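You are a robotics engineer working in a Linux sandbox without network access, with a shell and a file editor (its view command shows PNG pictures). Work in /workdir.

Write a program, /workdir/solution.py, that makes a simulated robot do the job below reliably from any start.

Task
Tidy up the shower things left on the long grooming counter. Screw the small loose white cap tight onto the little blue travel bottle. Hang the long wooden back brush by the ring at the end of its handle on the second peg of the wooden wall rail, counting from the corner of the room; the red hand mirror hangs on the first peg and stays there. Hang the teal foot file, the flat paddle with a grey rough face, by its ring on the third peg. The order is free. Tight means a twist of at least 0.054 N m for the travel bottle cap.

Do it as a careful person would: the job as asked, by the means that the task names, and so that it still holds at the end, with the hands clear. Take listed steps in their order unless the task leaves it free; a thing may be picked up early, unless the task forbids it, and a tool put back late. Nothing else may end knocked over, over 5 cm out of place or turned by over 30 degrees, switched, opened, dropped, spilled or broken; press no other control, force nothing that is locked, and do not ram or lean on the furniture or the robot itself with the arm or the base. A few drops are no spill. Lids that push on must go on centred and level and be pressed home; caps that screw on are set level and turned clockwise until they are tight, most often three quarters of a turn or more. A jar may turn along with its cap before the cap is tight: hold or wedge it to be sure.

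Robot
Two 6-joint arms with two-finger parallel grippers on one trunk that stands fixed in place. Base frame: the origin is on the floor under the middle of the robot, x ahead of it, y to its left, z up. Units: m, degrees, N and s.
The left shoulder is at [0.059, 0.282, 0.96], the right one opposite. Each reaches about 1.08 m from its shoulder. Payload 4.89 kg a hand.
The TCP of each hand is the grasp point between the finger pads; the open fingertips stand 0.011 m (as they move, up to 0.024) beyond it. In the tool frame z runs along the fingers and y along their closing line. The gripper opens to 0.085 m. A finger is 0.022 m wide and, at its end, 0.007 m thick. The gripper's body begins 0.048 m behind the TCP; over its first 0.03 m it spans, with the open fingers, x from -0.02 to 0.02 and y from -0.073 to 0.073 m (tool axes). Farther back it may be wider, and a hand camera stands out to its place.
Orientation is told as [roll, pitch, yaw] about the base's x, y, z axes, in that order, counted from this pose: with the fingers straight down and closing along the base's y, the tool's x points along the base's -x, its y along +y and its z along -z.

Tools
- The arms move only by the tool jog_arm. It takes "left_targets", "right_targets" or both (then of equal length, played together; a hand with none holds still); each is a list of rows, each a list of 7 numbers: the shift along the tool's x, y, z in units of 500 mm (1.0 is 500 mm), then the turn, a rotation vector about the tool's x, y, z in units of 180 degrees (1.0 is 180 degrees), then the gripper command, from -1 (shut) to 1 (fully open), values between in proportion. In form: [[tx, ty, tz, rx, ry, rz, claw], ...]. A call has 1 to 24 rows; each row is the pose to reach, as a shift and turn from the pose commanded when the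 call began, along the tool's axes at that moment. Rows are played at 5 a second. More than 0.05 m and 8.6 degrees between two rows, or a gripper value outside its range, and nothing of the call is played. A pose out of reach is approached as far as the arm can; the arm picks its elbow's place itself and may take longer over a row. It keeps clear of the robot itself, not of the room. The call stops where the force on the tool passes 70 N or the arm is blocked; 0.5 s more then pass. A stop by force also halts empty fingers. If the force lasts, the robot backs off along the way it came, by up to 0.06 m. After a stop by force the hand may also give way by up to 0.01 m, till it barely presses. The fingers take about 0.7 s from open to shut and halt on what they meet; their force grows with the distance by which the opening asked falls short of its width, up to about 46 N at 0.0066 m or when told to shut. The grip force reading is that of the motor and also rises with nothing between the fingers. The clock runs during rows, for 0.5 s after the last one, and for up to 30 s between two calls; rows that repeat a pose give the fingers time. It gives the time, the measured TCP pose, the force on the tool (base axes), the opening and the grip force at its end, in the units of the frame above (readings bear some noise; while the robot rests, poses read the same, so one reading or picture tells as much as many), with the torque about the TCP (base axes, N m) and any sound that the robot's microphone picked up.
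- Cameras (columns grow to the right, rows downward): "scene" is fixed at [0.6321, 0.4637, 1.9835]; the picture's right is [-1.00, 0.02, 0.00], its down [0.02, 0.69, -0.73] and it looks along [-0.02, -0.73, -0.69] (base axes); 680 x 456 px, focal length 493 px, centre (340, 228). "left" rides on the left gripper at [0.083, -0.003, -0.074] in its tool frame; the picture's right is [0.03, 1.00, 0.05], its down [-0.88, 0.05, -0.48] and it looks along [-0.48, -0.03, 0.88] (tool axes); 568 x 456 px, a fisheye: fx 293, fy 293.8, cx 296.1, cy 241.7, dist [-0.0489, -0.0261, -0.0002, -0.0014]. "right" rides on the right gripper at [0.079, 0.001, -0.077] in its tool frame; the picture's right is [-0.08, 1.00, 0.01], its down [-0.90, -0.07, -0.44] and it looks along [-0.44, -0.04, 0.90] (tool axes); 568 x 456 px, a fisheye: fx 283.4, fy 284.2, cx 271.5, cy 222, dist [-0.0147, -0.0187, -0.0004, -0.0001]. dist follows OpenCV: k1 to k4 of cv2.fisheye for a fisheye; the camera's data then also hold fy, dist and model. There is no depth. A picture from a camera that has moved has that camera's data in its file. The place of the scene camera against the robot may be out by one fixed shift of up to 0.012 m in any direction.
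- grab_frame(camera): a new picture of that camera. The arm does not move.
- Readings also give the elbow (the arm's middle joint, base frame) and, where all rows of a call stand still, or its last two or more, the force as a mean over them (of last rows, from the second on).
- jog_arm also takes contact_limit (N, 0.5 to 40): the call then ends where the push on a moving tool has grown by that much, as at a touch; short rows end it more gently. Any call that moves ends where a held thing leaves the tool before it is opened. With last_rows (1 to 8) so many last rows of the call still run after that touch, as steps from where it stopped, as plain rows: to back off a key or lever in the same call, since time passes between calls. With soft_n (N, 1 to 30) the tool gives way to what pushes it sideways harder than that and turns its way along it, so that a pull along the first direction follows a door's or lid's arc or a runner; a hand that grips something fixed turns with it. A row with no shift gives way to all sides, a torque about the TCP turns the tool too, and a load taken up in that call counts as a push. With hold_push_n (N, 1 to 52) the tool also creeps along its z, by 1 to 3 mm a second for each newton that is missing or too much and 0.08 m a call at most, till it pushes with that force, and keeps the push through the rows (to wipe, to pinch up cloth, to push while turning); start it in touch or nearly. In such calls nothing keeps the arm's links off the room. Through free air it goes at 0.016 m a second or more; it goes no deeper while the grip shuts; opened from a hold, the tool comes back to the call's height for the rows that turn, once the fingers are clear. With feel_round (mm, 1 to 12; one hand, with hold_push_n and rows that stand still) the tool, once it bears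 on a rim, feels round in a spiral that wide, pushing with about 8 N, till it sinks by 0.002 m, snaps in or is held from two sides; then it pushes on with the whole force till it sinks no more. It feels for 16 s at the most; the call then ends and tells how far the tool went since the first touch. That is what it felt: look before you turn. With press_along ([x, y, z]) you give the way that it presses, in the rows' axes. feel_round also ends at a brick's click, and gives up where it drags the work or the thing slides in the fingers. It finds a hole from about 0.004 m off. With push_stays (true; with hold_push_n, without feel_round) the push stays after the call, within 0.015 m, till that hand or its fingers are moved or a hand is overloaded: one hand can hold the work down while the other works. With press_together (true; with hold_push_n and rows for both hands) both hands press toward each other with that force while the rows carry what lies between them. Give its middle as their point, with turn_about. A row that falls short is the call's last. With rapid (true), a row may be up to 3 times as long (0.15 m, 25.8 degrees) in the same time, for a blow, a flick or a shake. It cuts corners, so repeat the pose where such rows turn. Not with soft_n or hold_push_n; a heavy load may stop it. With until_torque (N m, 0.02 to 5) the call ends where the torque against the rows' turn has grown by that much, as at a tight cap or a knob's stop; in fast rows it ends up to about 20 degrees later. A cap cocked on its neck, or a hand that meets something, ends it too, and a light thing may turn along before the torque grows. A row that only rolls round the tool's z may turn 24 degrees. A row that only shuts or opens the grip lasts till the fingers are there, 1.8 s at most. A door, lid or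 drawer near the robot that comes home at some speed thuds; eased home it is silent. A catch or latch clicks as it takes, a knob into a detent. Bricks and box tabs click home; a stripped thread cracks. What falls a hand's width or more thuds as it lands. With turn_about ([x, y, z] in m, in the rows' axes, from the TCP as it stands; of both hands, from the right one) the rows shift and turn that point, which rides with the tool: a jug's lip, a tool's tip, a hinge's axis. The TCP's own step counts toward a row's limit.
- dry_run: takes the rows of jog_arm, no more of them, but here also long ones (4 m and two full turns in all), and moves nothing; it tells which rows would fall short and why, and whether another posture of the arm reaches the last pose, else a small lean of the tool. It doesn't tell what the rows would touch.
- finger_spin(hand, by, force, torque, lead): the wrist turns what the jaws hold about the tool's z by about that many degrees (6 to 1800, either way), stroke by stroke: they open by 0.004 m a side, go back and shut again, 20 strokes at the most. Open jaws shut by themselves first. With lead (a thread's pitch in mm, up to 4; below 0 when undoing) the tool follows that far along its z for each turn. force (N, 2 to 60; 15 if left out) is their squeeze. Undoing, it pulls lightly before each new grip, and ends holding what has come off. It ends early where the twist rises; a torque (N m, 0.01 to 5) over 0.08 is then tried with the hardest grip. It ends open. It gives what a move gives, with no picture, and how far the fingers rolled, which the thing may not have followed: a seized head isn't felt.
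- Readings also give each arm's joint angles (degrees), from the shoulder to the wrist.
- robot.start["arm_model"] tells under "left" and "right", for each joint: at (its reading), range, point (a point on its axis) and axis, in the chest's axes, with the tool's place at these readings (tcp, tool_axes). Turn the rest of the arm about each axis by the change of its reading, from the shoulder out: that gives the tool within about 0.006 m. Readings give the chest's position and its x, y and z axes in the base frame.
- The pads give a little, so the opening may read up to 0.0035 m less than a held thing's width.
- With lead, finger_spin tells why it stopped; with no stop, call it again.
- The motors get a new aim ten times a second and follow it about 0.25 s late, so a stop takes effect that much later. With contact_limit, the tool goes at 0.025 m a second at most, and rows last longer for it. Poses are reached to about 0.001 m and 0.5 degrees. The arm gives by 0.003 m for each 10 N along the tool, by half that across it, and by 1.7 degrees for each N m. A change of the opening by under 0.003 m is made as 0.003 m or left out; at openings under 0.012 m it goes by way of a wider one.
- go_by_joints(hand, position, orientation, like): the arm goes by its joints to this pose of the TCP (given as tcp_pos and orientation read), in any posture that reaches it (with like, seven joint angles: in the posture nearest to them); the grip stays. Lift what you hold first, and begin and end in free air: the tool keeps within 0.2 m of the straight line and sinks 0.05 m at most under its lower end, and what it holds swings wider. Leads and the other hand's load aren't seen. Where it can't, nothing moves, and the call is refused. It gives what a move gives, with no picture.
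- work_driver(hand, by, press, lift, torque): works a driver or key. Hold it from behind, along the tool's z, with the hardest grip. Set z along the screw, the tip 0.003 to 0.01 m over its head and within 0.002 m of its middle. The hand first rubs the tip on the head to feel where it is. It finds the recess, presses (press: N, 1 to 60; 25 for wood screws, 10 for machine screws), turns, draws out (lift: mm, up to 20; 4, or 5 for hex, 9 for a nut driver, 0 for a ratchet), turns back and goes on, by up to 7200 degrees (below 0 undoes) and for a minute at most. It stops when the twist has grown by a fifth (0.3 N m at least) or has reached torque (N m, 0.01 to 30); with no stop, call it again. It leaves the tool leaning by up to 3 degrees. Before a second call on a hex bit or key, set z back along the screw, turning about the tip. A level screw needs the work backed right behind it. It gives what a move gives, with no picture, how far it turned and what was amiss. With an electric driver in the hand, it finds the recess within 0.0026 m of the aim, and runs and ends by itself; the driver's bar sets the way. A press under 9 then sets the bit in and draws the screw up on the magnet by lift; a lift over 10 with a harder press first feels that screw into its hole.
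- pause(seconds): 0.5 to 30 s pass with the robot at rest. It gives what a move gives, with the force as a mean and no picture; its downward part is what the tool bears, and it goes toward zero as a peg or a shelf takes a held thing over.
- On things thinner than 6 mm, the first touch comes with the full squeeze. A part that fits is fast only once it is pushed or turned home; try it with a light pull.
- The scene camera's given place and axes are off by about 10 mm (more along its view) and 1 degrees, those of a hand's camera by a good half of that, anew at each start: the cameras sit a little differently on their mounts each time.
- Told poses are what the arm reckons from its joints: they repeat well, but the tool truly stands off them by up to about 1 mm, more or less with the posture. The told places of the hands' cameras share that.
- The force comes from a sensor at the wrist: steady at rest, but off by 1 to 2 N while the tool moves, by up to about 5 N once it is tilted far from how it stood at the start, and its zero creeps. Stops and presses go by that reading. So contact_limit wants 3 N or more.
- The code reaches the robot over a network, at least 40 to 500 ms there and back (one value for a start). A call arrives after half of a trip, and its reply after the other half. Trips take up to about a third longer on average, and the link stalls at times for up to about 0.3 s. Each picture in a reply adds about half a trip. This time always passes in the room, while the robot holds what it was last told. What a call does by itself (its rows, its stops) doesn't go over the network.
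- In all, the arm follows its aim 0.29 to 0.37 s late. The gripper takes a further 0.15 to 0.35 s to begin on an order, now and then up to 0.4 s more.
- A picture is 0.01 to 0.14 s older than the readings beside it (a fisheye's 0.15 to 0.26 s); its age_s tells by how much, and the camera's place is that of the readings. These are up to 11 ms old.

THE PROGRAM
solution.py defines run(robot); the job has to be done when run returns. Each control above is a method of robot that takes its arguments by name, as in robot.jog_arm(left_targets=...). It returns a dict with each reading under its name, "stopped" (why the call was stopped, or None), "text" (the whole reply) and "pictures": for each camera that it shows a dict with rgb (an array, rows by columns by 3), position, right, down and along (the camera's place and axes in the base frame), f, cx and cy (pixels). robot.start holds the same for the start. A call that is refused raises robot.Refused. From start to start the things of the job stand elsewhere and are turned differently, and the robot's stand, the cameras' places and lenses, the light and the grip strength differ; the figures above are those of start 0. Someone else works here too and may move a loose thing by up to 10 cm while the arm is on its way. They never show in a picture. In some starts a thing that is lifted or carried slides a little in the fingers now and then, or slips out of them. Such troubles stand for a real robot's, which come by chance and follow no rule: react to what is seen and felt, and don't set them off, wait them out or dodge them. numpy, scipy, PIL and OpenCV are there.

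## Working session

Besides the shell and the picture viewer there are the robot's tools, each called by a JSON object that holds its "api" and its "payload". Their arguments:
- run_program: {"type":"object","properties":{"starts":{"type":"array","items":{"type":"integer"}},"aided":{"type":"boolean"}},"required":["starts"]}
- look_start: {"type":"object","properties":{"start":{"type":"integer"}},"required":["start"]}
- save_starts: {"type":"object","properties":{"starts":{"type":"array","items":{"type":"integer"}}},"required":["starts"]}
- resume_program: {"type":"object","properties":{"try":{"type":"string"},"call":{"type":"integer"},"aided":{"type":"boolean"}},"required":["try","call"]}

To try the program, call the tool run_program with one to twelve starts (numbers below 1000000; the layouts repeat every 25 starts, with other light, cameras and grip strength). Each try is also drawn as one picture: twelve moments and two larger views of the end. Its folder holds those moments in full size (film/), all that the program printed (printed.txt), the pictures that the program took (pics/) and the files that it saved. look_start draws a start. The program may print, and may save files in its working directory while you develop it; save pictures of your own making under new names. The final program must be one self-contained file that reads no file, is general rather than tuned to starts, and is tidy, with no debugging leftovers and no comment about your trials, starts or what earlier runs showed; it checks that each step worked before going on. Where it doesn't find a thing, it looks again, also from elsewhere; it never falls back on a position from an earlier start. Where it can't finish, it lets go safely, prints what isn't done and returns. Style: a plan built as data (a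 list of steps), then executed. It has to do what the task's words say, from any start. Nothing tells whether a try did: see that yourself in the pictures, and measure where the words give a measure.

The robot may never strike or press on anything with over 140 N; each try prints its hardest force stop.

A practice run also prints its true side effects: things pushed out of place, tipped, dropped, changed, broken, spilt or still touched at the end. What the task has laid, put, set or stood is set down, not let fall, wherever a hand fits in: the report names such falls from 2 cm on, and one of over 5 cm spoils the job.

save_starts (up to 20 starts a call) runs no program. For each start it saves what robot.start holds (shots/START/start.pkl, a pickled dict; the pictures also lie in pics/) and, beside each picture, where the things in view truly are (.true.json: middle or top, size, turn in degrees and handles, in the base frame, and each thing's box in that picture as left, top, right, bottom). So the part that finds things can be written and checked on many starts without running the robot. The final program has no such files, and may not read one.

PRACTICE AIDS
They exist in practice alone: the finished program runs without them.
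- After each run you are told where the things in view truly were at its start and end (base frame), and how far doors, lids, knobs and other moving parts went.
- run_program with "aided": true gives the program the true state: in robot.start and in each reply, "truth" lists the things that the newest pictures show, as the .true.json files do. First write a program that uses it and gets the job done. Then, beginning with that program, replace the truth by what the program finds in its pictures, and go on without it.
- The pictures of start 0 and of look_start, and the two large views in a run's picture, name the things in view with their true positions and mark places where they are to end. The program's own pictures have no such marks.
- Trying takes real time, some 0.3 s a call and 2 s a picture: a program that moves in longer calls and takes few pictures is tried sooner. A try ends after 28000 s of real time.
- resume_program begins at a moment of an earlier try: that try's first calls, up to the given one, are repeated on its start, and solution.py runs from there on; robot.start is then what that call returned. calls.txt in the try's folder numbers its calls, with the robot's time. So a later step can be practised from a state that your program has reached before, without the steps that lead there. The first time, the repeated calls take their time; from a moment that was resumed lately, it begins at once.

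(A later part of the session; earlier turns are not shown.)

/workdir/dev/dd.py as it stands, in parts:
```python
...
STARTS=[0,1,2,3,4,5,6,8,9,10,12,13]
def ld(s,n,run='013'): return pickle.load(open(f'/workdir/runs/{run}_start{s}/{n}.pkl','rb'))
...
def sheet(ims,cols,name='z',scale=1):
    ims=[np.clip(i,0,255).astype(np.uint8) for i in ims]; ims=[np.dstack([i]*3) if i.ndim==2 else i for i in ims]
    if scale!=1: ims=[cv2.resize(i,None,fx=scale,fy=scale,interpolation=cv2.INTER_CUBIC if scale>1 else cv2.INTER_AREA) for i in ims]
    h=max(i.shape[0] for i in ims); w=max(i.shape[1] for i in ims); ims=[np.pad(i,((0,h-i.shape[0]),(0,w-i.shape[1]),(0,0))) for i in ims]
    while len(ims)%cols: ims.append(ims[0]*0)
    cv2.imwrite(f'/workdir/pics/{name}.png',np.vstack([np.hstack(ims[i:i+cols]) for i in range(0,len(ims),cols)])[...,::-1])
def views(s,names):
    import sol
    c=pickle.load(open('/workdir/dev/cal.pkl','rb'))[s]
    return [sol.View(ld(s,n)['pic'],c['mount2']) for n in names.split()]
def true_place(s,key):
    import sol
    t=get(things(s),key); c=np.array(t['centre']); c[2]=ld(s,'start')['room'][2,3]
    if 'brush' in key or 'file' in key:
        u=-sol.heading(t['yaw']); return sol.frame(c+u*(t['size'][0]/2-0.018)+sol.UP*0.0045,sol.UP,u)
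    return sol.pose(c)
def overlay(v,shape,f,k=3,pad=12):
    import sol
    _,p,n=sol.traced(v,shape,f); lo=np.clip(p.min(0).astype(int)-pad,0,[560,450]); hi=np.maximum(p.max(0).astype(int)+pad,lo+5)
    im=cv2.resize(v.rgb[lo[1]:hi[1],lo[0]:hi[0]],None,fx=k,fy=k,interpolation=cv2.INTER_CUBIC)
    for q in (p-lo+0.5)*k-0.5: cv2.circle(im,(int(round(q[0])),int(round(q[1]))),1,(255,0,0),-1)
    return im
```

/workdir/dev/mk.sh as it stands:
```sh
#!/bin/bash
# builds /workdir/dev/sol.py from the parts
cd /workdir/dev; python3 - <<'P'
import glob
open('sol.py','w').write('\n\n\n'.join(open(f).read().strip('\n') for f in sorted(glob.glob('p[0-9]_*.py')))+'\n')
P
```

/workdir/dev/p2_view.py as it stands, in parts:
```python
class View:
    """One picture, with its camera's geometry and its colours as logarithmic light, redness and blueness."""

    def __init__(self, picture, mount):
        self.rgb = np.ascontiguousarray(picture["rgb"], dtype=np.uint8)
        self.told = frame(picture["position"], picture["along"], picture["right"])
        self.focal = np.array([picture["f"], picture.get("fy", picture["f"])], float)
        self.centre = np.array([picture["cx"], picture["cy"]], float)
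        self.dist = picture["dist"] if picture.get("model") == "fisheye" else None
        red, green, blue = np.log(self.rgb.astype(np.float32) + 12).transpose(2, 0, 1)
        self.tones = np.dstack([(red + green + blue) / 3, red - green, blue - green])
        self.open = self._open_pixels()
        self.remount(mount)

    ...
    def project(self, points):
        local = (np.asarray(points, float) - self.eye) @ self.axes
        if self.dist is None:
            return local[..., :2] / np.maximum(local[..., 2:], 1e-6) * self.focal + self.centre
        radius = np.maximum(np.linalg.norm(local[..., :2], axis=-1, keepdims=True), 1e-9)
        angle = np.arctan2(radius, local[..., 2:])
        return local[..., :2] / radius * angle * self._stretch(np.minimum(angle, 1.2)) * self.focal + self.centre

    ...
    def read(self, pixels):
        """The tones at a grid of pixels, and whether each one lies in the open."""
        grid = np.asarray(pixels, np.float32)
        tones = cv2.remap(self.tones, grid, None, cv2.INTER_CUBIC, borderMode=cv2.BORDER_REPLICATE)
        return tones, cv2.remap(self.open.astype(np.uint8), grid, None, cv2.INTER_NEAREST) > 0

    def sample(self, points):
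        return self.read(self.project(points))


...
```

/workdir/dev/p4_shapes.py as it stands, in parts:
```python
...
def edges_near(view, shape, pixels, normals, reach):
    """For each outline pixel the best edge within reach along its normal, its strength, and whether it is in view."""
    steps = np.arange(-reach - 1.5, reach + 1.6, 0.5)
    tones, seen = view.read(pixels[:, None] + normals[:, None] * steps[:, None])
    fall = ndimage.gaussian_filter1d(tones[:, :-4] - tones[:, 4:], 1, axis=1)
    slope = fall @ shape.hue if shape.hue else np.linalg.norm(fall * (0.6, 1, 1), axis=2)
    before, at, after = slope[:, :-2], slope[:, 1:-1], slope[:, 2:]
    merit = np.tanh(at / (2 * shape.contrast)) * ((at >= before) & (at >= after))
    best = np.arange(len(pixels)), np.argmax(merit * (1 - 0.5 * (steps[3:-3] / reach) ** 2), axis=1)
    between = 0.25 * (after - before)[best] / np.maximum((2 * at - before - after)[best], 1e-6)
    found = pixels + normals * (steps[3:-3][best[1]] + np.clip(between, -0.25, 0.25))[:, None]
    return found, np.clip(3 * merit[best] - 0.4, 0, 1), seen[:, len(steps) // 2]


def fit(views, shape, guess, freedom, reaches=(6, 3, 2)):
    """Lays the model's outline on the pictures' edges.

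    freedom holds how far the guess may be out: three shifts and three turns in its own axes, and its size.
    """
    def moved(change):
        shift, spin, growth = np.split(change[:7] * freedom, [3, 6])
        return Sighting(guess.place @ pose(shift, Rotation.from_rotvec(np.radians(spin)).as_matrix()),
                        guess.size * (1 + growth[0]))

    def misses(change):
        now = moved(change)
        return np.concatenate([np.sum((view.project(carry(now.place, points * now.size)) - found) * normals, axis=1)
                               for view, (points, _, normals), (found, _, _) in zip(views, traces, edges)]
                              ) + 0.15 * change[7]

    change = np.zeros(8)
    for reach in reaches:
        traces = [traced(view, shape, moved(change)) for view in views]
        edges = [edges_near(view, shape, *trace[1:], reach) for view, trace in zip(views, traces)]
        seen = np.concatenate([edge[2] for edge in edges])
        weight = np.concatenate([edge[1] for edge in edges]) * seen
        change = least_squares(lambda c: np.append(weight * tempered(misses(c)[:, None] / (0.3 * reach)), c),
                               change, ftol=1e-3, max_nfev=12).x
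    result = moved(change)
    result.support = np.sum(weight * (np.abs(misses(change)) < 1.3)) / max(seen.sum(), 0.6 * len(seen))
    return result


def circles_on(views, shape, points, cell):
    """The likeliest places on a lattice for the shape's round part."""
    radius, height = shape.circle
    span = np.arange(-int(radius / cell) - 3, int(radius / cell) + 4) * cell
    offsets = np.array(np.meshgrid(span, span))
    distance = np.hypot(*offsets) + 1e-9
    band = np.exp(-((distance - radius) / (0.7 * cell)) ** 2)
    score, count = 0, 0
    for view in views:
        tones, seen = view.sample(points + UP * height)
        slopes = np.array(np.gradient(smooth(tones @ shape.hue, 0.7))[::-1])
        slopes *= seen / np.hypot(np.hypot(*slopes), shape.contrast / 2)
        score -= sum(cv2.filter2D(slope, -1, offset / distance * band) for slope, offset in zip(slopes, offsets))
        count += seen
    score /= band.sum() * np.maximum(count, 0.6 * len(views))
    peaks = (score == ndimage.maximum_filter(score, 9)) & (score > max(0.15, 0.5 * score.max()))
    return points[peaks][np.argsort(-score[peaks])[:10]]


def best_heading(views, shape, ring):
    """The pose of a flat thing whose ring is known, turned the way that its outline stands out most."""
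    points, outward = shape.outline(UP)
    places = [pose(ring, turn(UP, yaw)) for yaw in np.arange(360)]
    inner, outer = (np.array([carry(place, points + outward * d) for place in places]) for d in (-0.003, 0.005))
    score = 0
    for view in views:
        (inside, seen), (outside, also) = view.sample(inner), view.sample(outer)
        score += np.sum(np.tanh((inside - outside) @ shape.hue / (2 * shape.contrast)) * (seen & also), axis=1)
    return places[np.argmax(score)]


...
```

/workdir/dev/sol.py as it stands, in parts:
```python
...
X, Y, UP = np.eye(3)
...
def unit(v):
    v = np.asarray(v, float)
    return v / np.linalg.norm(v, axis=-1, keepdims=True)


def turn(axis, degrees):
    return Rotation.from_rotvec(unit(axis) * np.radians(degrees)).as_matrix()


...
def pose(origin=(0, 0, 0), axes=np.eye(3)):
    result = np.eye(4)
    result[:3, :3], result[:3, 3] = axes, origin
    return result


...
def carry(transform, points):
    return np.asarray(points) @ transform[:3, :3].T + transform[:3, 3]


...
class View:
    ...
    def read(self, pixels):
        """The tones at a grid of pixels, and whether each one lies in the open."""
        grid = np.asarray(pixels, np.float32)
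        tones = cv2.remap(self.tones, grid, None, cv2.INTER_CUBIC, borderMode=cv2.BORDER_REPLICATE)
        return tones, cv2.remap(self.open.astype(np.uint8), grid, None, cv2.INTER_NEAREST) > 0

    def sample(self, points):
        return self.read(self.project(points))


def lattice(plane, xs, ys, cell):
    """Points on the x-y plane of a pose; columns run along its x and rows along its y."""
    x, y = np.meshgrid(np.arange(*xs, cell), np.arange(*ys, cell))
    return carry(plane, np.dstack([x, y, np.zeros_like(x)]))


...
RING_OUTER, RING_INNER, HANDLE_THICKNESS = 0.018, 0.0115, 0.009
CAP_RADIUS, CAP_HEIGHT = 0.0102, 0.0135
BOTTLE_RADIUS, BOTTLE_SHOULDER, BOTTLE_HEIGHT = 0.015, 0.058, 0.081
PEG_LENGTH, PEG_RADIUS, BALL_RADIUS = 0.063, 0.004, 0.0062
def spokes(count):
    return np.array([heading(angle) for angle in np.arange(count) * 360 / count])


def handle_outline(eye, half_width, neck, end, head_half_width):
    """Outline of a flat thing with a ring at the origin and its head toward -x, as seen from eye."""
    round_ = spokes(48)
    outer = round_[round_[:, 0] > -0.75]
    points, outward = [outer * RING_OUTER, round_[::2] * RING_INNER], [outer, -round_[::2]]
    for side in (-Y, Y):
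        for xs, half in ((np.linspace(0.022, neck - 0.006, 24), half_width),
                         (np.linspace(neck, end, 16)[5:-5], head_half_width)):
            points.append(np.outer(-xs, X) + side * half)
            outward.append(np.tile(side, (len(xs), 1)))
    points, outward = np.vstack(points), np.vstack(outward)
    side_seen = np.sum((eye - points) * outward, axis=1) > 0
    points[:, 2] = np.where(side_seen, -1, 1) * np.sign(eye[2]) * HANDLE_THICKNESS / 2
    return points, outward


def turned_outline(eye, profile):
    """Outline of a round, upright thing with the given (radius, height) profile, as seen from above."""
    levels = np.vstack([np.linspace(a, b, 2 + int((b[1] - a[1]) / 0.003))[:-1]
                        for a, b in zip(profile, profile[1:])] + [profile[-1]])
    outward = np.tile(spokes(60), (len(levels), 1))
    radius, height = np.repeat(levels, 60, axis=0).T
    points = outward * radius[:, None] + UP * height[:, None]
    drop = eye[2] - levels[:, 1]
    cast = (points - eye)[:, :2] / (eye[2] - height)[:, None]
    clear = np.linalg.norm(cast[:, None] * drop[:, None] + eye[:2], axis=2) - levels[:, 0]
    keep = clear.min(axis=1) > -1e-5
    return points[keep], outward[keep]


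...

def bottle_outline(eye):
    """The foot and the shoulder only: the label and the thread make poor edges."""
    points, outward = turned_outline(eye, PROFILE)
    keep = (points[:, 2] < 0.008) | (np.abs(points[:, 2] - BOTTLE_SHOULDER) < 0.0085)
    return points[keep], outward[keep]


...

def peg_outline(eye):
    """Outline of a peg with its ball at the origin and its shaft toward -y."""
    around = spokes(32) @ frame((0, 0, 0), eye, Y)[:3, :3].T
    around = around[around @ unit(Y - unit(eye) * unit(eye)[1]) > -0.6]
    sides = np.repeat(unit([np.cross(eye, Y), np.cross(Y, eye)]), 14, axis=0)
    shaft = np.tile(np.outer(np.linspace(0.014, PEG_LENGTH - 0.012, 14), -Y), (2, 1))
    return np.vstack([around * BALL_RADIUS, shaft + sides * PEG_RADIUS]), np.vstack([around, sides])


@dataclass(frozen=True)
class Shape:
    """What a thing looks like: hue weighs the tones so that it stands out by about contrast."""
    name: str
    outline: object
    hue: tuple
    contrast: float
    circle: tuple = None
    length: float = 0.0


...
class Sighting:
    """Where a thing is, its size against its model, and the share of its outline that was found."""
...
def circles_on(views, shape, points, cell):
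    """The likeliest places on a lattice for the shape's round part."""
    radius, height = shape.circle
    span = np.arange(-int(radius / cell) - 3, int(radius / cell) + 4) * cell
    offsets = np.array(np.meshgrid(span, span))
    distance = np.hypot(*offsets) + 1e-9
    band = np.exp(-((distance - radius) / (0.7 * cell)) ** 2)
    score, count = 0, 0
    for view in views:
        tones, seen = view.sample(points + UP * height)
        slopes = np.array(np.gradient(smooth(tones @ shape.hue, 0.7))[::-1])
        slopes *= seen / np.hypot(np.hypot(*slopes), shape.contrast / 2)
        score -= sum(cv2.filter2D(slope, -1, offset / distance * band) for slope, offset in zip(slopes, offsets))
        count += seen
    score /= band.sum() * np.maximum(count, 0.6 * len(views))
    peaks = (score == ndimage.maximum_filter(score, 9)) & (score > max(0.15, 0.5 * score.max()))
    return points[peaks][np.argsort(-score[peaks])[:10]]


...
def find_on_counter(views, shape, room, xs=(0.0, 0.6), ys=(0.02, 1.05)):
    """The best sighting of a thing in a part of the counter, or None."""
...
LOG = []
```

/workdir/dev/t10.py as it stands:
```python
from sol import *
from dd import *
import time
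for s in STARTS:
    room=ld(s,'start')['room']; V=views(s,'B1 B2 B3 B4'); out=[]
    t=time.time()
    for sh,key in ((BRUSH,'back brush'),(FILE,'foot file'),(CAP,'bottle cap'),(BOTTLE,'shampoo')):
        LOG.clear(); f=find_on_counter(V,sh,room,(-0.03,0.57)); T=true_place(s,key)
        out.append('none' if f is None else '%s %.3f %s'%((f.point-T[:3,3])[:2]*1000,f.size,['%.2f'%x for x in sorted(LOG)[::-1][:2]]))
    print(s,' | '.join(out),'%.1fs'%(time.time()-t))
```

View /workdir/pics/z.png

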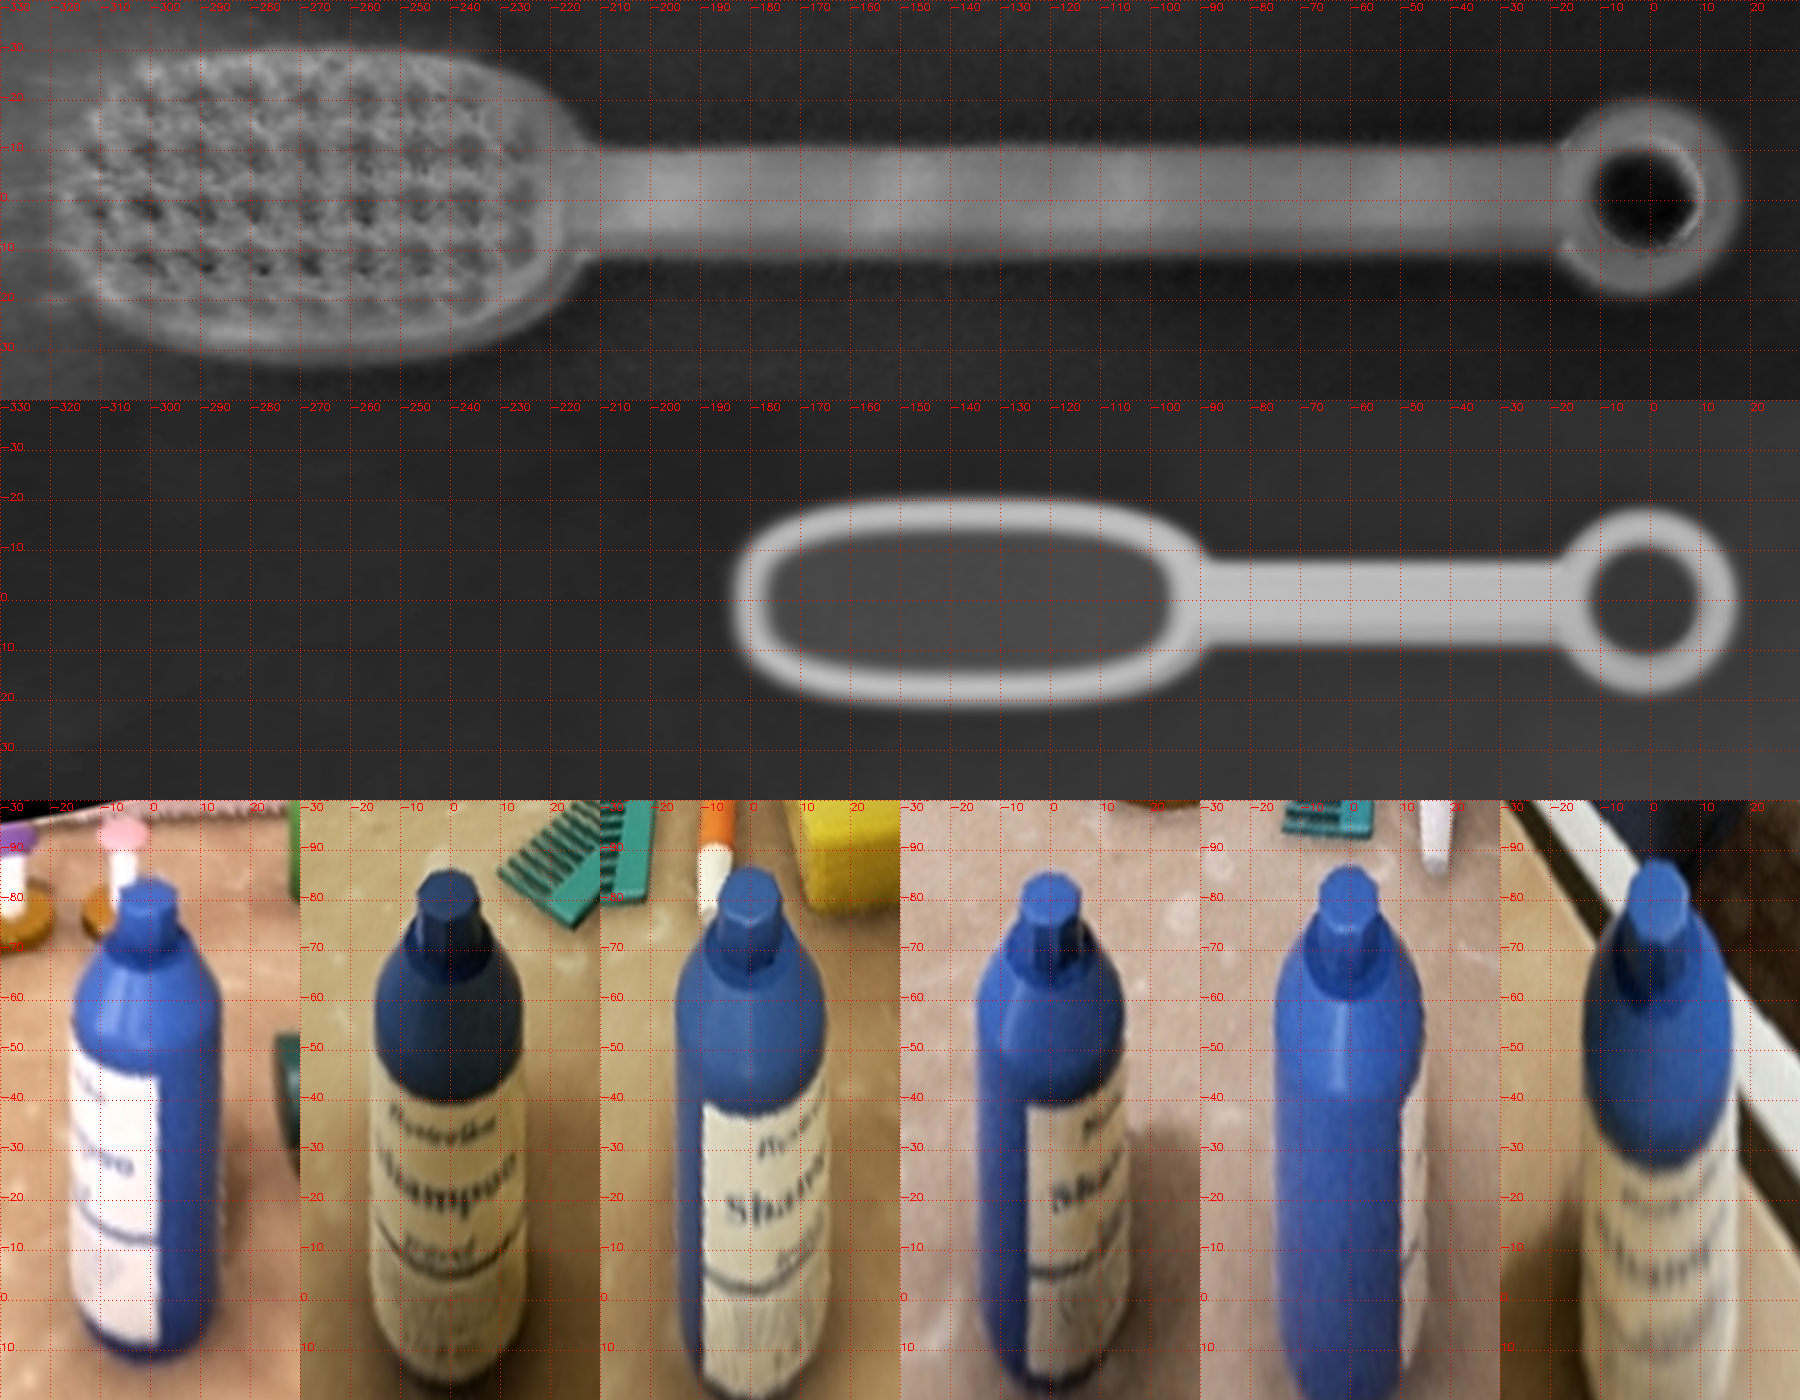

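```bash
cd /workdir/dev && python3 - <<'E'
s=open('p4_shapes.py').read()
a=s.index('def handle_outline'); b=s.index('def turned_outline')
s=s[:a]+'''def handle_outline(eye, half_width, neck, head):
    """Outline of a flat thing with a ring at the origin and, toward -x, an oval head of the given half sizes."""
    outer, inner, oval = spokes(48), spokes(24), spokes(36)
    outer, oval = outer[outer[:, 0] > -0.75], oval[oval[:, 0] < 0.9]
    sides = np.repeat([-Y, Y], 24, axis=0)
    points = np.vstack([outer * RING_OUTER, inner * RING_INNER,
                        np.tile(np.outer(np.linspace(0.022, neck - 0.006, 24), -X), (2, 1)) + sides * half_width,
                        np.sign(oval) * np.abs(oval) ** 0.72 * (*head, 0) - X * (neck + head[0])])
    outward = np.vstack([outer, -inner, sides, unit(np.sign(oval) * np.abs(oval) ** 1.28 / (*head, 1))])
    side_seen = np.sum((eye - points) * outward, axis=1) > 0
    points[:, 2] = np.where(side_seen, -1, 1) * np.sign(eye[2]) * HANDLE_THICKNESS / 2
    return points, outward


'''+s[b:]
a=s.index('def bottle_outline'); b=s.index('def peg_outline')
s=s[:a]+'''def cap_top_outline(_eye):
    return spokes(48) * CAP_RADIUS + UP * CAP_HEIGHT, spokes(48)


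def bottle_outline(eye):
    """Shoulder and neck only, since the label makes poor edges."""
    points, outward = turned_outline(eye, PROFILE)
    keep = points[:, 2] > BOTTLE_SHOULDER - 0.001
    return points[keep], outward[keep]


PROFILE = [(BOTTLE_RADIUS, 0.05), (BOTTLE_RADIUS, BOTTLE_SHOULDER), (0.009, 0.069), (0.006, 0.069), (0.006, BOTTLE_HEIGHT)]


'''+s[b:]
s=s.replace('0.015, 0.058, 0.081','0.0149, 0.057, 0.080')
a=s.index('    circle: tuple = None'); b=s.index('@dataclass\nclass Sighting')
s=s[:a]+'''    tint: tuple = None
    circle: tuple = None
    length: float = 0.0


BRUSH = Shape("back brush", lambda eye: handle_outline(eye, 0.0098, 0.211, (0.053, 0.030)),
              (0, -1, -1), 0.07, (0.01, -0.22), (RING_OUTER, HANDLE_THICKNESS), 0.317)
FILE = Shape("foot file", lambda eye: handle_outline(eye, 0.008, 0.086, (0.048, 0.021)),
             (0, -1, 0), 0.2, (-0.57, 0.22), (RING_OUTER, HANDLE_THICKNESS), 0.182)
CAP = Shape("cap", cap_top_outline, (0.6, -1, 1), 0.15, (-0.15, 0.18), (CAP_RADIUS, CAP_HEIGHT))
BOTTLE = Shape("bottle", bottle_outline, (0, 0, 1), 0.3, (-0.55, 0.7), (BOTTLE_RADIUS, BOTTLE_SHOULDER))
PEG = Shape("peg", peg_outline, (-0.3, 1, -1), 0.25)


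'''+s[b:]
s=s.replace('''        slopes *= seen / np.hypot''','''        tint = tones[..., 1:] - np.median(tones[seen][:, 1:], axis=0)
        alike = np.linalg.norm(tint - shape.tint, axis=2) < min(0.7 * np.hypot(*shape.tint), 0.35)
        slopes *= (seen & ndimage.binary_dilation(alike, iterations=2)) / np.hypot''')
open('p4_shapes.py','w').write(s)
E
./mk.sh; python3 t10.py; cat > t11.py <<'E'
from sol import *
from dd import *
import time
ims=[]
for s in STARTS:
    room=ld(s,'start')['room']; out=[]
    for sh,key,ns in ((BRUSH,'back brush','bh'),(FILE,'foot file','fh'),(CAP,'bottle cap','c0 c2'),(BOTTLE,'shampoo','o0 o1 o2')):
        for v in views(s,ns):
            LOG.clear(); f=find_on_counter([v],sh,room,(-0.03,0.57)); T=true_place(s,key)
            out.append('none' if f is None else '%s %.2f %s'%((f.point-T[:3,3])[:2]*1000,f.size,'/'.join('%.0f'%(x*100) for x in sorted(LOG)[::-1][:2])))
            if not sh.length: ims.append(overlay(v,sh,f or Sighting(T),2.5)[:220,:190])
    print(s,'|'.join(out))
sheet(ims,10)
E
python3 t11.py
```

```text
0 [ 0.6 -0.8] 0.997 ['0.80', '0.42'] | [-0.7 -1. ] 1.000 ['0.93', '0.41'] | [-0.6  0.3] 0.982 ['0.97', '0.56'] | [-0.3  0.7] 1.001 ['0.99'] 2.4s
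1 [-1.5 -0. ] 0.997 ['0.67', '0.38'] | [-1.  -0.7] 0.997 ['0.87', '0.31'] | [-1.2  0.9] 1.008 ['1.00', '0.69'] | [-1.1  2.1] 0.992 ['0.73'] 2.7s
2 [ 0.9 -2.8] 1.000 ['0.75', '0.39'] | [-1.1 -1.8] 1.000 ['0.90', '0.40'] | [-0.8 -0.5] 1.004 ['0.94', '0.52'] | [-0.2 -0.4] 1.005 ['0.92'] 2.8s
3 [-0.8 -0.7] 0.997 ['0.84', '0.35'] | [-0.9 -1.7] 0.998 ['0.98', '0.57'] | [-1.2 -0.3] 0.983 ['0.95', '0.48'] | [-0.3  0.2] 0.988 ['0.93'] 2.6s
4 [ 0.1 -0.8] 0.998 ['0.84', '0.39'] | [ 0.4 -1.1] 0.998 ['0.92'] | [-0.5 -0.1] 1.010 ['0.96', '0.66'] | [-1.2  0.6] 1.016 ['0.95'] 2.0s
5 [0.3 0.5] 0.998 ['0.74', '0.47'] | [-0.7  0.5] 1.003 ['0.76', '0.34'] | [-0.3  1.2] 1.057 ['0.95', '0.70'] | [0.1 0.6] 1.027 ['0.78'] 2.2s
6 [ 1.2 -0.7] 1.003 ['0.74', '0.38'] | [ 0.1 -1.5] 0.999 ['0.94', '0.31'] | [-0.3 -0.3] 1.004 ['0.99', '0.51'] | [-0.2  0.3] 1.012 ['0.83'] 2.2s
8 [ 1.4 -0.7] 0.997 ['0.82', '0.39'] | [-0.4 -2. ] 0.999 ['0.99', '0.31'] | [-0.3  0. ] 0.958 ['0.99', '0.44'] | [-0.8 -0.3] 1.001 ['0.80'] 2.0s
9 [ 1.6 -0.7] 0.996 ['0.85', '0.36'] | [-0.3 -1.2] 0.996 ['0.98', '0.40'] | [0.1 0.6] 0.964 ['0.96', '0.44'] | [0.2 0.8] 0.988 ['0.92'] 2.1s
10 [ 2.  -0.5] 0.999 ['0.78', '0.39'] | [ 0.2 -1.1] 1.002 ['0.95', '0.38'] | [0.1 0.7] 1.030 ['0.97', '0.57'] | [-0.2  0.8] 1.019 ['0.97'] 2.6s
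12 [ 1.8 -0.5] 1.000 ['0.74', '0.41'] | [-0.7 -0.8] 0.999 ['0.93', '0.55'] | [-0.4  0.4] 0.988 ['0.98', '0.50'] | [-0.3 -0. ] 1.002 ['0.83'] 2.3s
13 [ 2.1 -1.7] 0.999 ['0.73', '0.43'] | [-0.4 -2.3] 0.999 ['0.76', '0.51'] | [-0.5 -0.3] 1.029 ['1.00', '0.52'] | [-1.   0.4] 1.026 ['0.97'] 2.7s
0 [ 1.  -1.2] 1.02 83/38|[-0.3 -0.6] 0.99 96/26|[ 363.8 -368.1] 0.99 97/90|[-0.4 -0.2] 1.02 98/88|[0.4 0.3] 1.00 94|[0.4 0.7] 0.99 94|[0.1 0.5] 0.99 82/9
1 [ 188.  -236.8] 0.98 43/38|[-0.8 -0.2] 0.99 95/32|[-1.  1.] 1.04 86/80|[-0.9  1. ] 1.02 97/60|[-0.7  1.4] 1.01 98/6|[-0.6  1.6] 1.01 86|[-2.4  2.2] 1.00 48
2 [-0.4 -3.1] 1.04 75/51|[-0.8 -1.6] 1.00 96/33|[-0.6  0.3] 1.04 96/70|[-0.7 -0.3] 1.02 100/45|[ 0.5 -0.4] 1.02 89|[0.8 0. ] 1.01 87|[0.2 0.5] 0.99 80
3 [-0.6 -1.1] 1.03 83/32|[-0.6 -1.1] 0.99 96/28|[-1.3  0.3] 1.03 95/49|[-0.7 -0.3] 1.01 99/59|[-0.2 -0.4] 1.01 90|[-1.5 -0.6] 1.02 71/14|[-0.  -0.5] 1.00 77
4 [ 0.2 -1.2] 1.03 80/29|[ 0.5 -1.2] 1.00 94/21|[-0.1  0.1] 1.03 95/60|[ 0.  -0.2] 1.02 98/47|[-0.5  0.4] 1.01 76|[-0.8  0.5] 1.01 83|[-0.6  0.5] 0.99 70
5 [-0.7 -0.3] 1.03 84/57|[-0.2 -0.4] 1.02 95/39|[-0.1  1. ] 1.04 95/76|[0.  1.1] 1.03 96/79|[ 1.2 -0.3] 1.01 97|[1.1 0.8] 1.01 91|[-0.3  0.9] 0.99 75
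6 [ 0.5 -1.2] 1.04 73/48|[ 0.3 -1.2] 1.00 96/27|[-0.2  0.3] 1.04 94/56|[-0.4  0.3] 1.02 100/76|[0.2 0.1] 1.01 92|[0.6 0.1] 1.01 78|[-0.4  0.9] 0.98 69
8 [ 1.3 -1.8] 1.03 81/43|[-0.1 -1.4] 0.99 98/21|[-0.7  0.8] 1.02 93/53|[-0.2 -0. ] 1.01 100/58|[0.1 0. ] 1.01 90|[-0.4  0.1] 1.00 86|[-0.4 -0.1] 0.99 78
9 [ 1.7 -1.4] 1.02 83/34|[-0.2 -1.2] 0.99 97/20|[-0.1  1.4] 1.03 95/55|[-0.   0.1] 1.02 100/54|[-0.1  1.2] 1.01 89|[-0.8  0.7] 1.01 91|[-0.4  0.5] 0.98 77
10 [ 1.4 -0.5] 1.01 81/40|[ 0.3 -1.1] 1.00 96/30|[0.1 0.7] 1.03 95/65|[0.1 0.4] 1.02 100/46|[0.8 0. ] 1.01 92|[0.4 0.9] 1.01 92|[-0.1  1.6] 0.99 79/32
12 [ 1.4 -0.5] 1.03 76/56|[-0.5 -0. ] 1.01 87/20|[-0.3  0.9] 1.03 95/56|[-0.   0.1] 1.02 100/92|[0.4 0. ] 1.02 85|[ 0.  -0.2] 1.01 85|[-0.  0.] 0.99 77
13 [ 1.4 -1.8] 1.04 75/44|[-0.5 -1.5] 1.00 95/64|[-0.5 -0.6] 1.03 96/83|[-0.4 -0.4] 1.03 100/100|[-0.2 -0.7] 1.01 88|[0.6 0.4] 1.01 91|[-1.2  1.3] 0.99 76/11
```

View /workdir/pics/z.png

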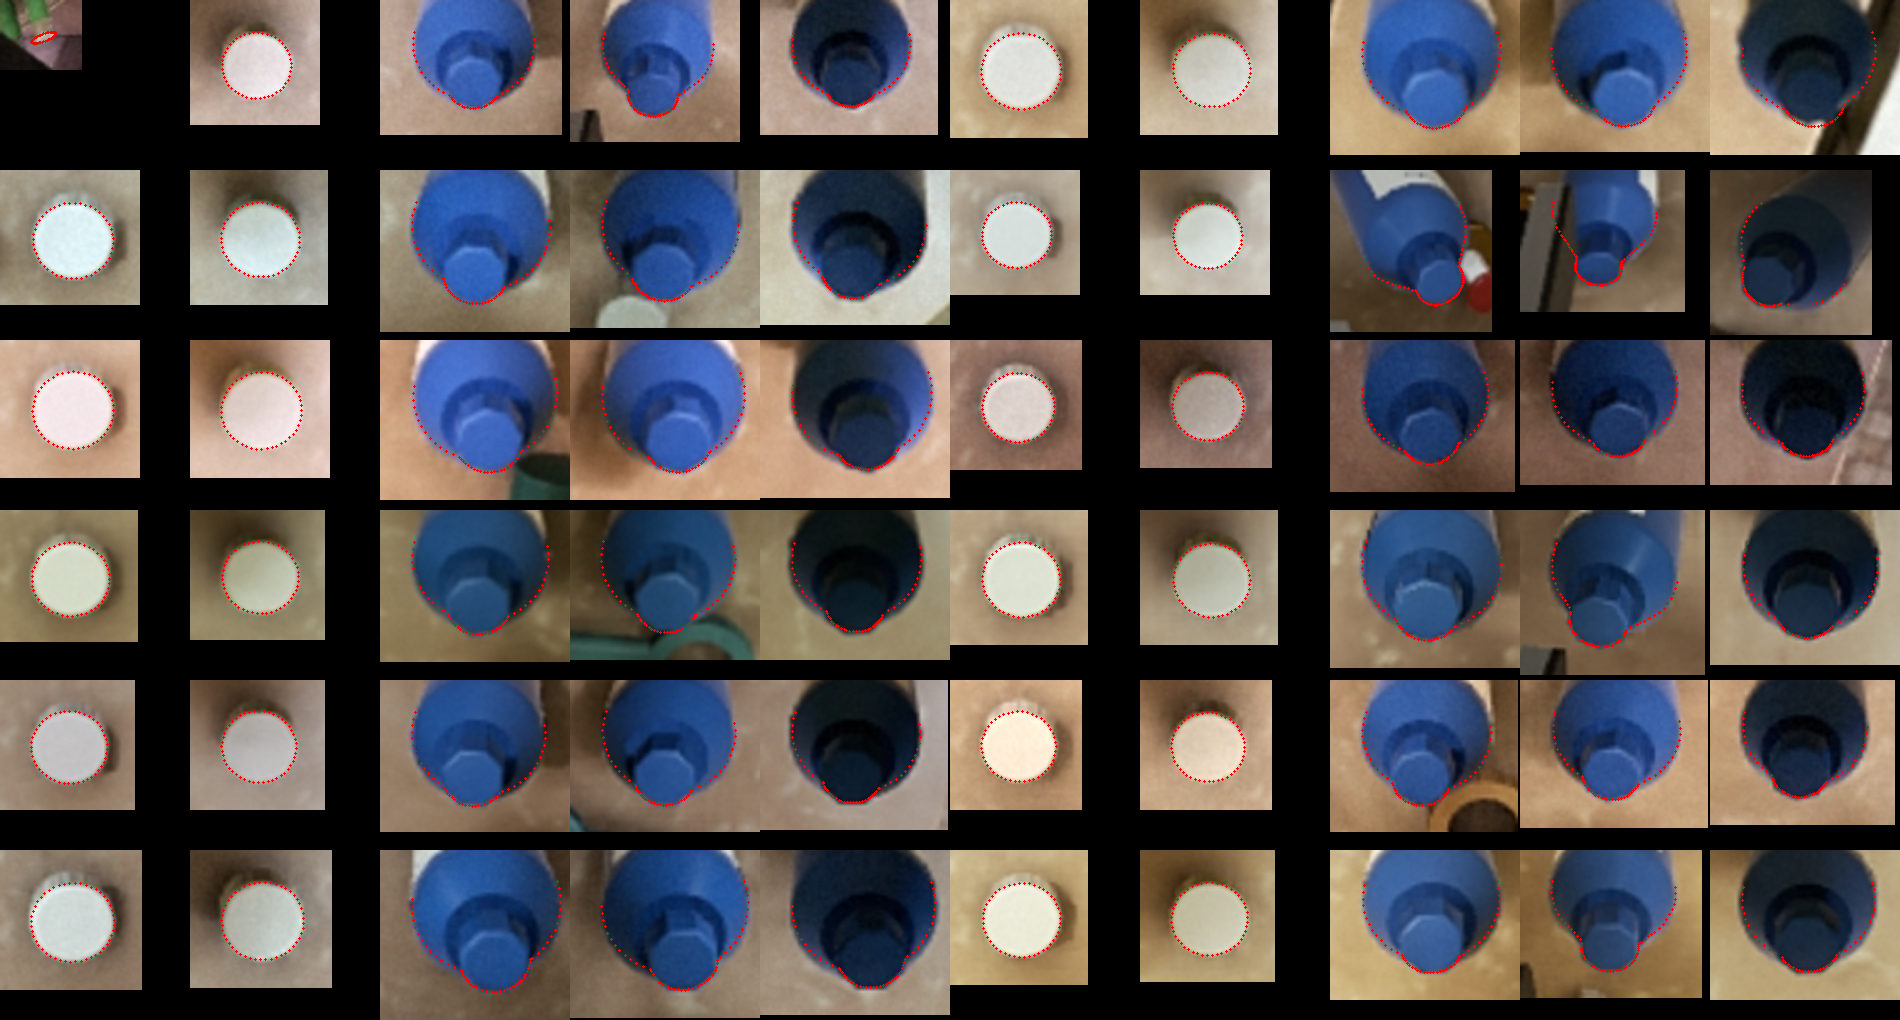

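```bash
cd /workdir/dev && python3 - <<'E'
s=open('p2_view.py').read()
s=s.replace('''class View:
    """One picture, with its camera's geometry and its colours as logarithmic light, redness and blueness."""
''','''def tones_of(rgb):
    """Colours as logarithmic light, redness and blueness."""
    red, green, blue = np.moveaxis(np.log(np.maximum(rgb, 0) + 12), -1, 0)
    return np.stack([(red + green + blue) / 3, red - green, blue - green], axis=-1)


class View:
    """One picture with the geometry of its camera."""
''')
s=s.replace('''        red, green, blue = np.log(self.rgb.astype(np.float32) + 12).transpose(2, 0, 1)
        self.tones = np.dstack([(red + green + blue) / 3, red - green, blue - green])
''','').replace('dtype=np.uint8)\n        self.told','dtype=np.float32)\n        self.told')
s=s.replace('The tones at a grid','The colours at a grid').replace('tones = cv2.remap(self.tones','rgb = cv2.remap(self.rgb').replace('return tones, cv2','return rgb, cv2')
s=s.replace('''        return self.read(self.project(points))
''','''        """The tones at a grid of points, and whether each one lies in the open."""
        rgb, seen = self.read(self.project(points))
        return tones_of(rgb), seen
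''')
open('p2_view.py','w').write(s)
s=open('p4_shapes.py').read()
a=s.index('    steps = np.arange(-reach - 1.5'); b=s.index('def fit(')
s=s[:a]+'''    steps = np.arange(-reach - 2, reach + 2.1, 0.5)
    rgb, seen = view.read(pixels[:, None] + normals[:, None] * steps[:, None])
    tones = ndimage.gaussian_filter1d(tones_of(rgb), 1, axis=1)
    fall = tones[:, 1:-5] - tones[:, 5:-1]
    slope = fall @ shape.hue if shape.hue else np.linalg.norm(fall * (0.6, 1, 1), axis=2)
    crest = (slope[:, 1:-1] >= slope[:, :-2]) & (slope[:, 1:-1] >= slope[:, 2:])
    merit = np.tanh(slope[:, 1:-1] / (2 * shape.contrast)) * crest
    rows, best = np.arange(len(pixels)), np.argmax(merit * (1 - 0.5 * (steps[4:-4] / reach) ** 2), axis=1)
    across = rgb[rows[:, None], best[:, None] + np.arange(9)]
    share = np.sum((across - across[:, -1:]) * (across[:, :1] - across[:, -1:]), axis=2)
    between = (np.clip(share / (share[:, :1] + 1e-6), 0, 1).sum(axis=1) - 4.5) / 2
    found = pixels + normals * (steps[best + 4] + np.clip(between, -0.8, 0.8))[:, None]
    return found, np.clip(3 * merit[rows, best] - 0.4, 0, 1), seen[:, len(steps) // 2]


'''+s[b:]
s=s.replace("< min(0.7 * np.hypot(*shape.tint), 0.35)","< max(0.3, 0.55 * np.hypot(*shape.tint))")
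s=s.replace('''        slopes = np.array(np.gradient''','''        seen &= unit(view.eye - points)[..., 2] > 0.5
        slopes = np.array(np.gradient''')
s=s.replace("(0, -1, -1), 0.07","(0.1, -1, -1), 0.08").replace("bottle_outline, (0, 0, 1), 0.3","bottle_outline, (-0.3, 0, 1), 0.35")
open('p4_shapes.py','w').write(s)
s=open('dd.py').read().replace("im=cv2.resize(v.rgb[lo[1]:hi[1],lo[0]:hi[0]],","im=cv2.resize(v.rgb[lo[1]:hi[1],lo[0]:hi[0]].astype(np.uint8),"); open('dd.py','w').write(s)
E
./mk.sh; python3 t10.py; python3 t11.py
```

```text
0 [ 0.9 -0.9] 1.000 ['0.71', '0.49'] | [-0.9 -0.5] 1.002 ['0.91', '0.43'] | [-0.7  0.4] 0.980 ['0.98', '0.62'] | [0.3 0.5] 0.998 ['0.99'] 2.8s
1 [-1.7  0.3] 0.995 ['0.58', '0.47'] | [-1.2 -0.4] 0.999 ['0.84', '0.31'] | [-1.3  0.9] 1.010 ['1.00', '0.64'] | [-0.9  1.6] 1.014 ['0.78'] 2.6s
2 [ 0.6 -3. ] 0.999 ['0.76', '0.53'] | [-0.9 -1.5] 1.004 ['0.93', '0.34'] | [-0.8 -0.3] 1.000 ['0.95', '0.59'] | [-0.  -0.7] 1.007 ['0.97'] 2.5s
3 [-0.9 -0.5] 1.002 ['0.83', '0.52'] | [-0.9 -1.1] 1.003 ['0.99', '0.58'] | [-1.3 -0.2] 0.982 ['0.95', '0.62'] | [ 0.2 -0.2] 0.987 ['0.97'] 2.7s
4 [ 0.1 -1. ] 1.001 ['0.81', '0.47'] | [ 0.3 -0.8] 1.002 ['0.89'] | [-0.6 -0.1] 1.015 ['0.96', '0.45'] | [-0.9  0.6] 1.009 ['0.95'] 2.2s
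5 [0.1 0.7] 1.001 ['0.73', '0.63'] | [-0.5  0.5] 1.004 ['0.80', '0.36'] | [-0.4  1.2] 1.055 ['0.94', '0.70'] | [0.5 0.6] 1.026 ['0.78'] 2.3s
6 [ 0.8 -0.4] 1.002 ['0.72', '0.51'] | [-0.1 -1.1] 1.002 ['0.87', '0.30'] | [-0.3 -0.2] 1.002 ['1.00', '0.55'] | [0.  0.3] 1.016 ['0.97'] 2.3s
8 [ 1.4 -1.4] 1.000 ['0.79', '0.50'] | [-0.5 -1.5] 1.003 ['0.97', '0.30'] | [-0.4  0.1] 0.955 ['0.99', '0.70'] | [-0.3 -0.3] 0.995 ['0.84'] 2.3s
9 [ 1.8 -0.8] 1.001 ['0.76', '0.50'] | [-0.4 -0.7] 1.001 ['0.98', '0.40'] | [-0.   0.7] 0.957 ['0.97', '0.60'] | [0.3 0.6] 1.001 ['0.90'] 2.5s
10 [ 1.7 -0.6] 1.000 ['0.70', '0.52'] | [ 0.3 -0.9] 1.006 ['0.91', '0.40'] | [0.  0.7] 1.030 ['0.98', '0.61'] | [0.3 0.6] 1.017 ['1.00'] 2.8s
12 [ 1.6 -0.6] 1.002 ['0.67', '0.62'] | [-0.7 -0.4] 1.004 ['0.96', '0.59'] | [-0.6  0.4] 0.985 ['0.99', '0.55'] | [ 0.2 -0.2] 0.998 ['0.88'] 2.6s
13 [ 1.6 -0.9] 1.000 ['0.76', '0.35'] | [-0.6 -2. ] 1.000 ['0.76', '0.49'] | [-0.6 -0.2] 1.029 ['1.00', '0.64'] | [-0.5  0.2] 1.018 ['0.99'] 3.1s
0 [ 0.8 -0.8] 1.00 85/37|[-0.5 -0.4] 1.00 96/23|[-0.7  0.8] 1.02 92/72|[-0.5 -0.1] 1.01 100/90|[0.6 0.3] 1.00 93|[0.2 0.5] 1.00 96|[0.3 0.2] 1.01 94
1 [-1.5  0.1] 1.00 70/60|[-0.9 -0.1] 1.00 91/43|[-1.  1.] 1.03 86/56|[-1.   1.1] 1.01 97/52|[-0.6  1.2] 1.01 96/7|[-0.8  1.4] 1.01 93|[-1.1  1.3] 1.00 75/9
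2 [-0.2 -2.7] 1.02 85/58|[-0.8 -1.4] 1.00 94/35|[-0.7  0.3] 1.03 98/77|[-0.7 -0.2] 1.01 100/97|[ 0.5 -0.5] 1.01 84|[ 0.6 -0. ] 1.01 92|[ 0.1 -0.3] 1.01 90
3 [-0.6 -0.8] 1.01 86/66|[-0.8 -1. ] 1.00 96/29|[-1.3  0.2] 1.01 95/54|[-0.8 -0.2] 1.00 99/47|[-0.  -0.1] 1.01 91/14|[-0.3 -0.2] 1.00 76/24|[-0.2 -0.7] 1.01 92
4 [ 0.1 -0.7] 1.01 85/64|[ 0.4 -1.2] 1.01 87/21|[-0.2  0. ] 1.02 95/52|[-0.1 -0.1] 1.01 98/51|[-0.6 -0. ] 1.00 76|[-0.6  0.5] 1.01 85|[-0.4  0.5] 1.00 85
5 [-0.8 -0.4] 1.02 91/65|[-0.4 -0.2] 1.02 95/34|[-0.2  1. ] 1.03 98/54|[-0.   1.2] 1.02 96/51|[ 1.2 -0.2] 1.01 98|[0.9 0.5] 1.02 93|[-0.1  0.6] 1.01 96
6 [ 0.3 -0.9] 1.01 75/56|[ 0.1 -1. ] 1.00 96/28|[-0.3  0.3] 1.03 94/57|[-0.4  0.4] 1.01 100/50|[ 0.2 -0. ] 1.01 87|[0.5 0.1] 1.01 79|[-0.2  0.1] 1.01 86
8 [ 1.3 -1.5] 1.02 90/50|[-0.4 -1.2] 1.00 91/21|[-0.8  0.8] 1.01 93/60|[-0.2  0.1] 1.00 100/54|[-0.1  0. ] 1.01 87|[-0.6 -0.3] 1.01 90|[-0.  -0.5] 1.01 88
9 [ 1.4 -1. ] 1.01 84/65|[-0.4 -1. ] 1.00 95/42|[-0.1  1.3] 1.02 95/56|[-0.1  0.2] 1.01 100/60|[-0.1  1.1] 1.01 79/10|[-0.7  0.6] 1.01 88|[-0.2 -0.1] 1.01 90/10
10 [ 1.3 -0.4] 1.01 84/36|[ 0.1 -0.7] 1.00 91/31|[0.  0.8] 1.02 95/69|[-0.   0.5] 1.01 100/50|[ 0.7 -0. ] 1.01 92/11|[0.4 0.7] 1.01 92/12|[0.1 0.9] 1.01 88
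12 [ 1.2 -0.5] 1.02 78/68|[-0.7  0.3] 1.00 85/21|[-0.4  0.8] 1.02 95/54|[-0.1  0.1] 1.01 100/89|[ 0.4 -0. ] 1.01 87|[ 0.1 -0.3] 1.01 85|[ 0.4 -0.3] 1.01 89
13 [ 1.4 -1.7] 1.03 74/55|[-0.5 -1.4] 1.01 95/64|[-0.6 -0.6] 1.02 96/87|[-0.5 -0.3] 1.02 100/100|[-0.2 -0.5] 1.02 94|[0.4 0.1] 1.01 90|[-0.8  0.7] 1.02 89
```

```bash
cd /workdir/dev && python3 - <<'E'
s=open('p4_shapes.py').read()
a=s.index('def best_heading')
s=s[:a]+'''def salience(views, shape, sighting, yaws=(0,)):
    """How clearly, from -1 to 1, the inside of the outline stands out, with the thing turned by each yaw."""
    places = [sighting.place @ pose(axes=turn(UP, yaw)) for yaw in yaws]
    score, count, total = 0, 0, 0
    for view in views:
        points, outward = shape.outline(carry(np.linalg.inv(sighting.place), view.eye))
        (inside, seen), (outside, also) = (
            view.sample([carry(place, points * sighting.size + outward * by) for place in places])
            for by in (-0.0025, 0.004))
        score += np.sum(np.tanh((inside - outside) @ shape.hue / (2 * shape.contrast)) * (seen & also), axis=1)
        count += np.sum(seen & also, axis=1)
        total += len(points)
    return score / np.maximum(count, 0.6 * total)


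def find_on_counter(views, shape, room, near=None):
    """The best sighting of a thing on the counter, if near is given then about that point; else None."""
    best, best_score = None, 0.0
    for spot in circles_on(views, shape, lattice(room, *COUNTER, 0.002), 0.002):
        if near is not None and np.linalg.norm((spot - near)[:2]) > 0.14 + shape.length / 2:
            continue
        guess = Sighting(pose(spot))
        if shape.length:
            guess = Sighting(pose(spot + UP * HANDLE_THICKNESS / 2))
            guess.place[:3, :3] = turn(UP, np.argmax(salience(views, shape, guess, range(360))))
        found = fit(views, shape, guess, (0.01, 0.01, 0, 0, 0, 3 * bool(shape.length), 0.02))
        score = found.support * salience(views, shape, found)[0]
        LOG.append((score, found.point))
        if score > best_score and abs(found.size - 1) < 0.15:
            best, best_score = found, score
    return best
LOG = []
COUNTER = (-0.03, 0.6), (0.02, 1.05)
'''
open('p4_shapes.py','w').write(s)
for f in ('t10.py','t11.py'):
    s=open(f).read().replace(',(-0.03,0.57)','').replace('sorted(LOG)[::-1][:2]','(max(l[0] for l in LOG),max([0]+[l[0] for l in LOG if np.linalg.norm(l[1]-f.point)>0.005]))').replace("'%s %.3f %s'%((f.point-T[:3,3])[:2]*1000,f.size,","'%.0f %s'%(np.linalg.norm(f.point-T[:3,3])*1000,").replace("'%s %.2f %s'%((f.point-T[:3,3])[:2]*1000,f.size,","'%.0f %s'%(np.linalg.norm(f.point-T[:3,3])*1000,"); open(f,'w').write(s)
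E
./mk.sh; python3 t10.py; python3 t11.py
```

```text
0 1 ['0.40', '0.29'] | 1 ['0.69', '0.17'] | 1 ['0.85', '0.38'] | 1 ['0.81', '0.00'] 3.0s
1 2 ['0.26', '0.25'] | 1 ['0.65', '0.10'] | 2 ['0.89', '0.35'] | 2 ['0.56', '0.00'] 2.7s
2 3 ['0.55', '0.30'] | 2 ['0.79', '0.10'] | 1 ['0.84', '0.31'] | 1 ['0.77', '0.00'] 2.6s
3 1 ['0.60', '0.29'] | 1 ['0.79', '0.27'] | 1 ['0.79', '0.37'] | 0 ['0.79', '0.00'] 2.9s
4 1 ['0.57', '0.28'] | 1 ['0.72', '0.00'] | 1 ['0.85', '0.24'] | 1 ['0.80', '0.00'] 2.5s
5 1 ['0.56', '0.40'] | 1 ['0.63', '0.12'] | 1 ['0.89', '0.43'] | 1 ['0.49', '0.00'] 2.7s
6 1 ['0.44', '0.34'] | 1 ['0.68', '0.08'] | 0 ['0.96', '0.29'] | 0 ['0.72', '0.00'] 2.6s
8 2 ['0.62', '0.32'] | 2 ['0.79', '0.08'] | 0 ['0.87', '0.36'] | 0 ['0.54', '0.00'] 2.7s
9 2 ['0.45', '0.31'] | 1 ['0.80', '0.16'] | 1 ['0.86', '0.38'] | 1 ['0.68', '0.00'] 3.0s
10 2 ['0.36', '0.27'] | 1 ['0.72', '0.13'] | 1 ['0.89', '0.37'] | 1 ['0.83', '0.00'] 3.1s
12 165 ['0.40', '0.38'] | 1 ['0.79', '0.29'] | 1 ['0.92', '0.30'] | 0 ['0.61', '0.00'] 2.9s
13 2 ['0.48', '0.12'] | 2 ['0.53', '0.21'] | 1 ['0.91', '0.34'] | 1 ['0.79', '0.00'] 3.6s
0 1 57/25|1 78/5|1 86/51|0 86/78|1 76/0|1 79/0|0 78/0
1 163 49/40|1 81/17|1 83/29|1 75/31|1 84/2|2 80/0|2 61/2
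2 3 68/22|2 84/8|1 95/58|1 86/82|1 71/0|1 77/0|0 76/0
3 1 67/45|1 82/7|1 86/24|1 74/22|0 73/2|0 52/7|1 71/0
4 1 63/48|1 76/5|0 90/29|0 76/26|1 61/0|1 73/0|1 71/0
5 1 79/45|0 84/8|1 96/36|1 89/26|1 81/0|1 78/0|1 81/0
6 1 56/32|1 83/8|0 93/40|1 94/33|0 73/0|1 57/0|0 72/0
8 2 74/38|1 79/5|1 89/32|0 85/34|0 69/0|1 71/0|1 72/0
9 2 58/51|1 83/4|1 91/30|0 83/36|1 66/3|1 73/0|0 75/2
10 1 58/15|1 77/7|1 91/51|1 87/21|1 80/3|1 79/4|1 76/0
12 1 53/39|1 75/4|1 93/41|0 91/77|0 71/0|0 72/0|0 76/0
13 2 51/28|1 80/39|1 93/73|1 95/87|0 81/0|0 77/0|1 75/0
```

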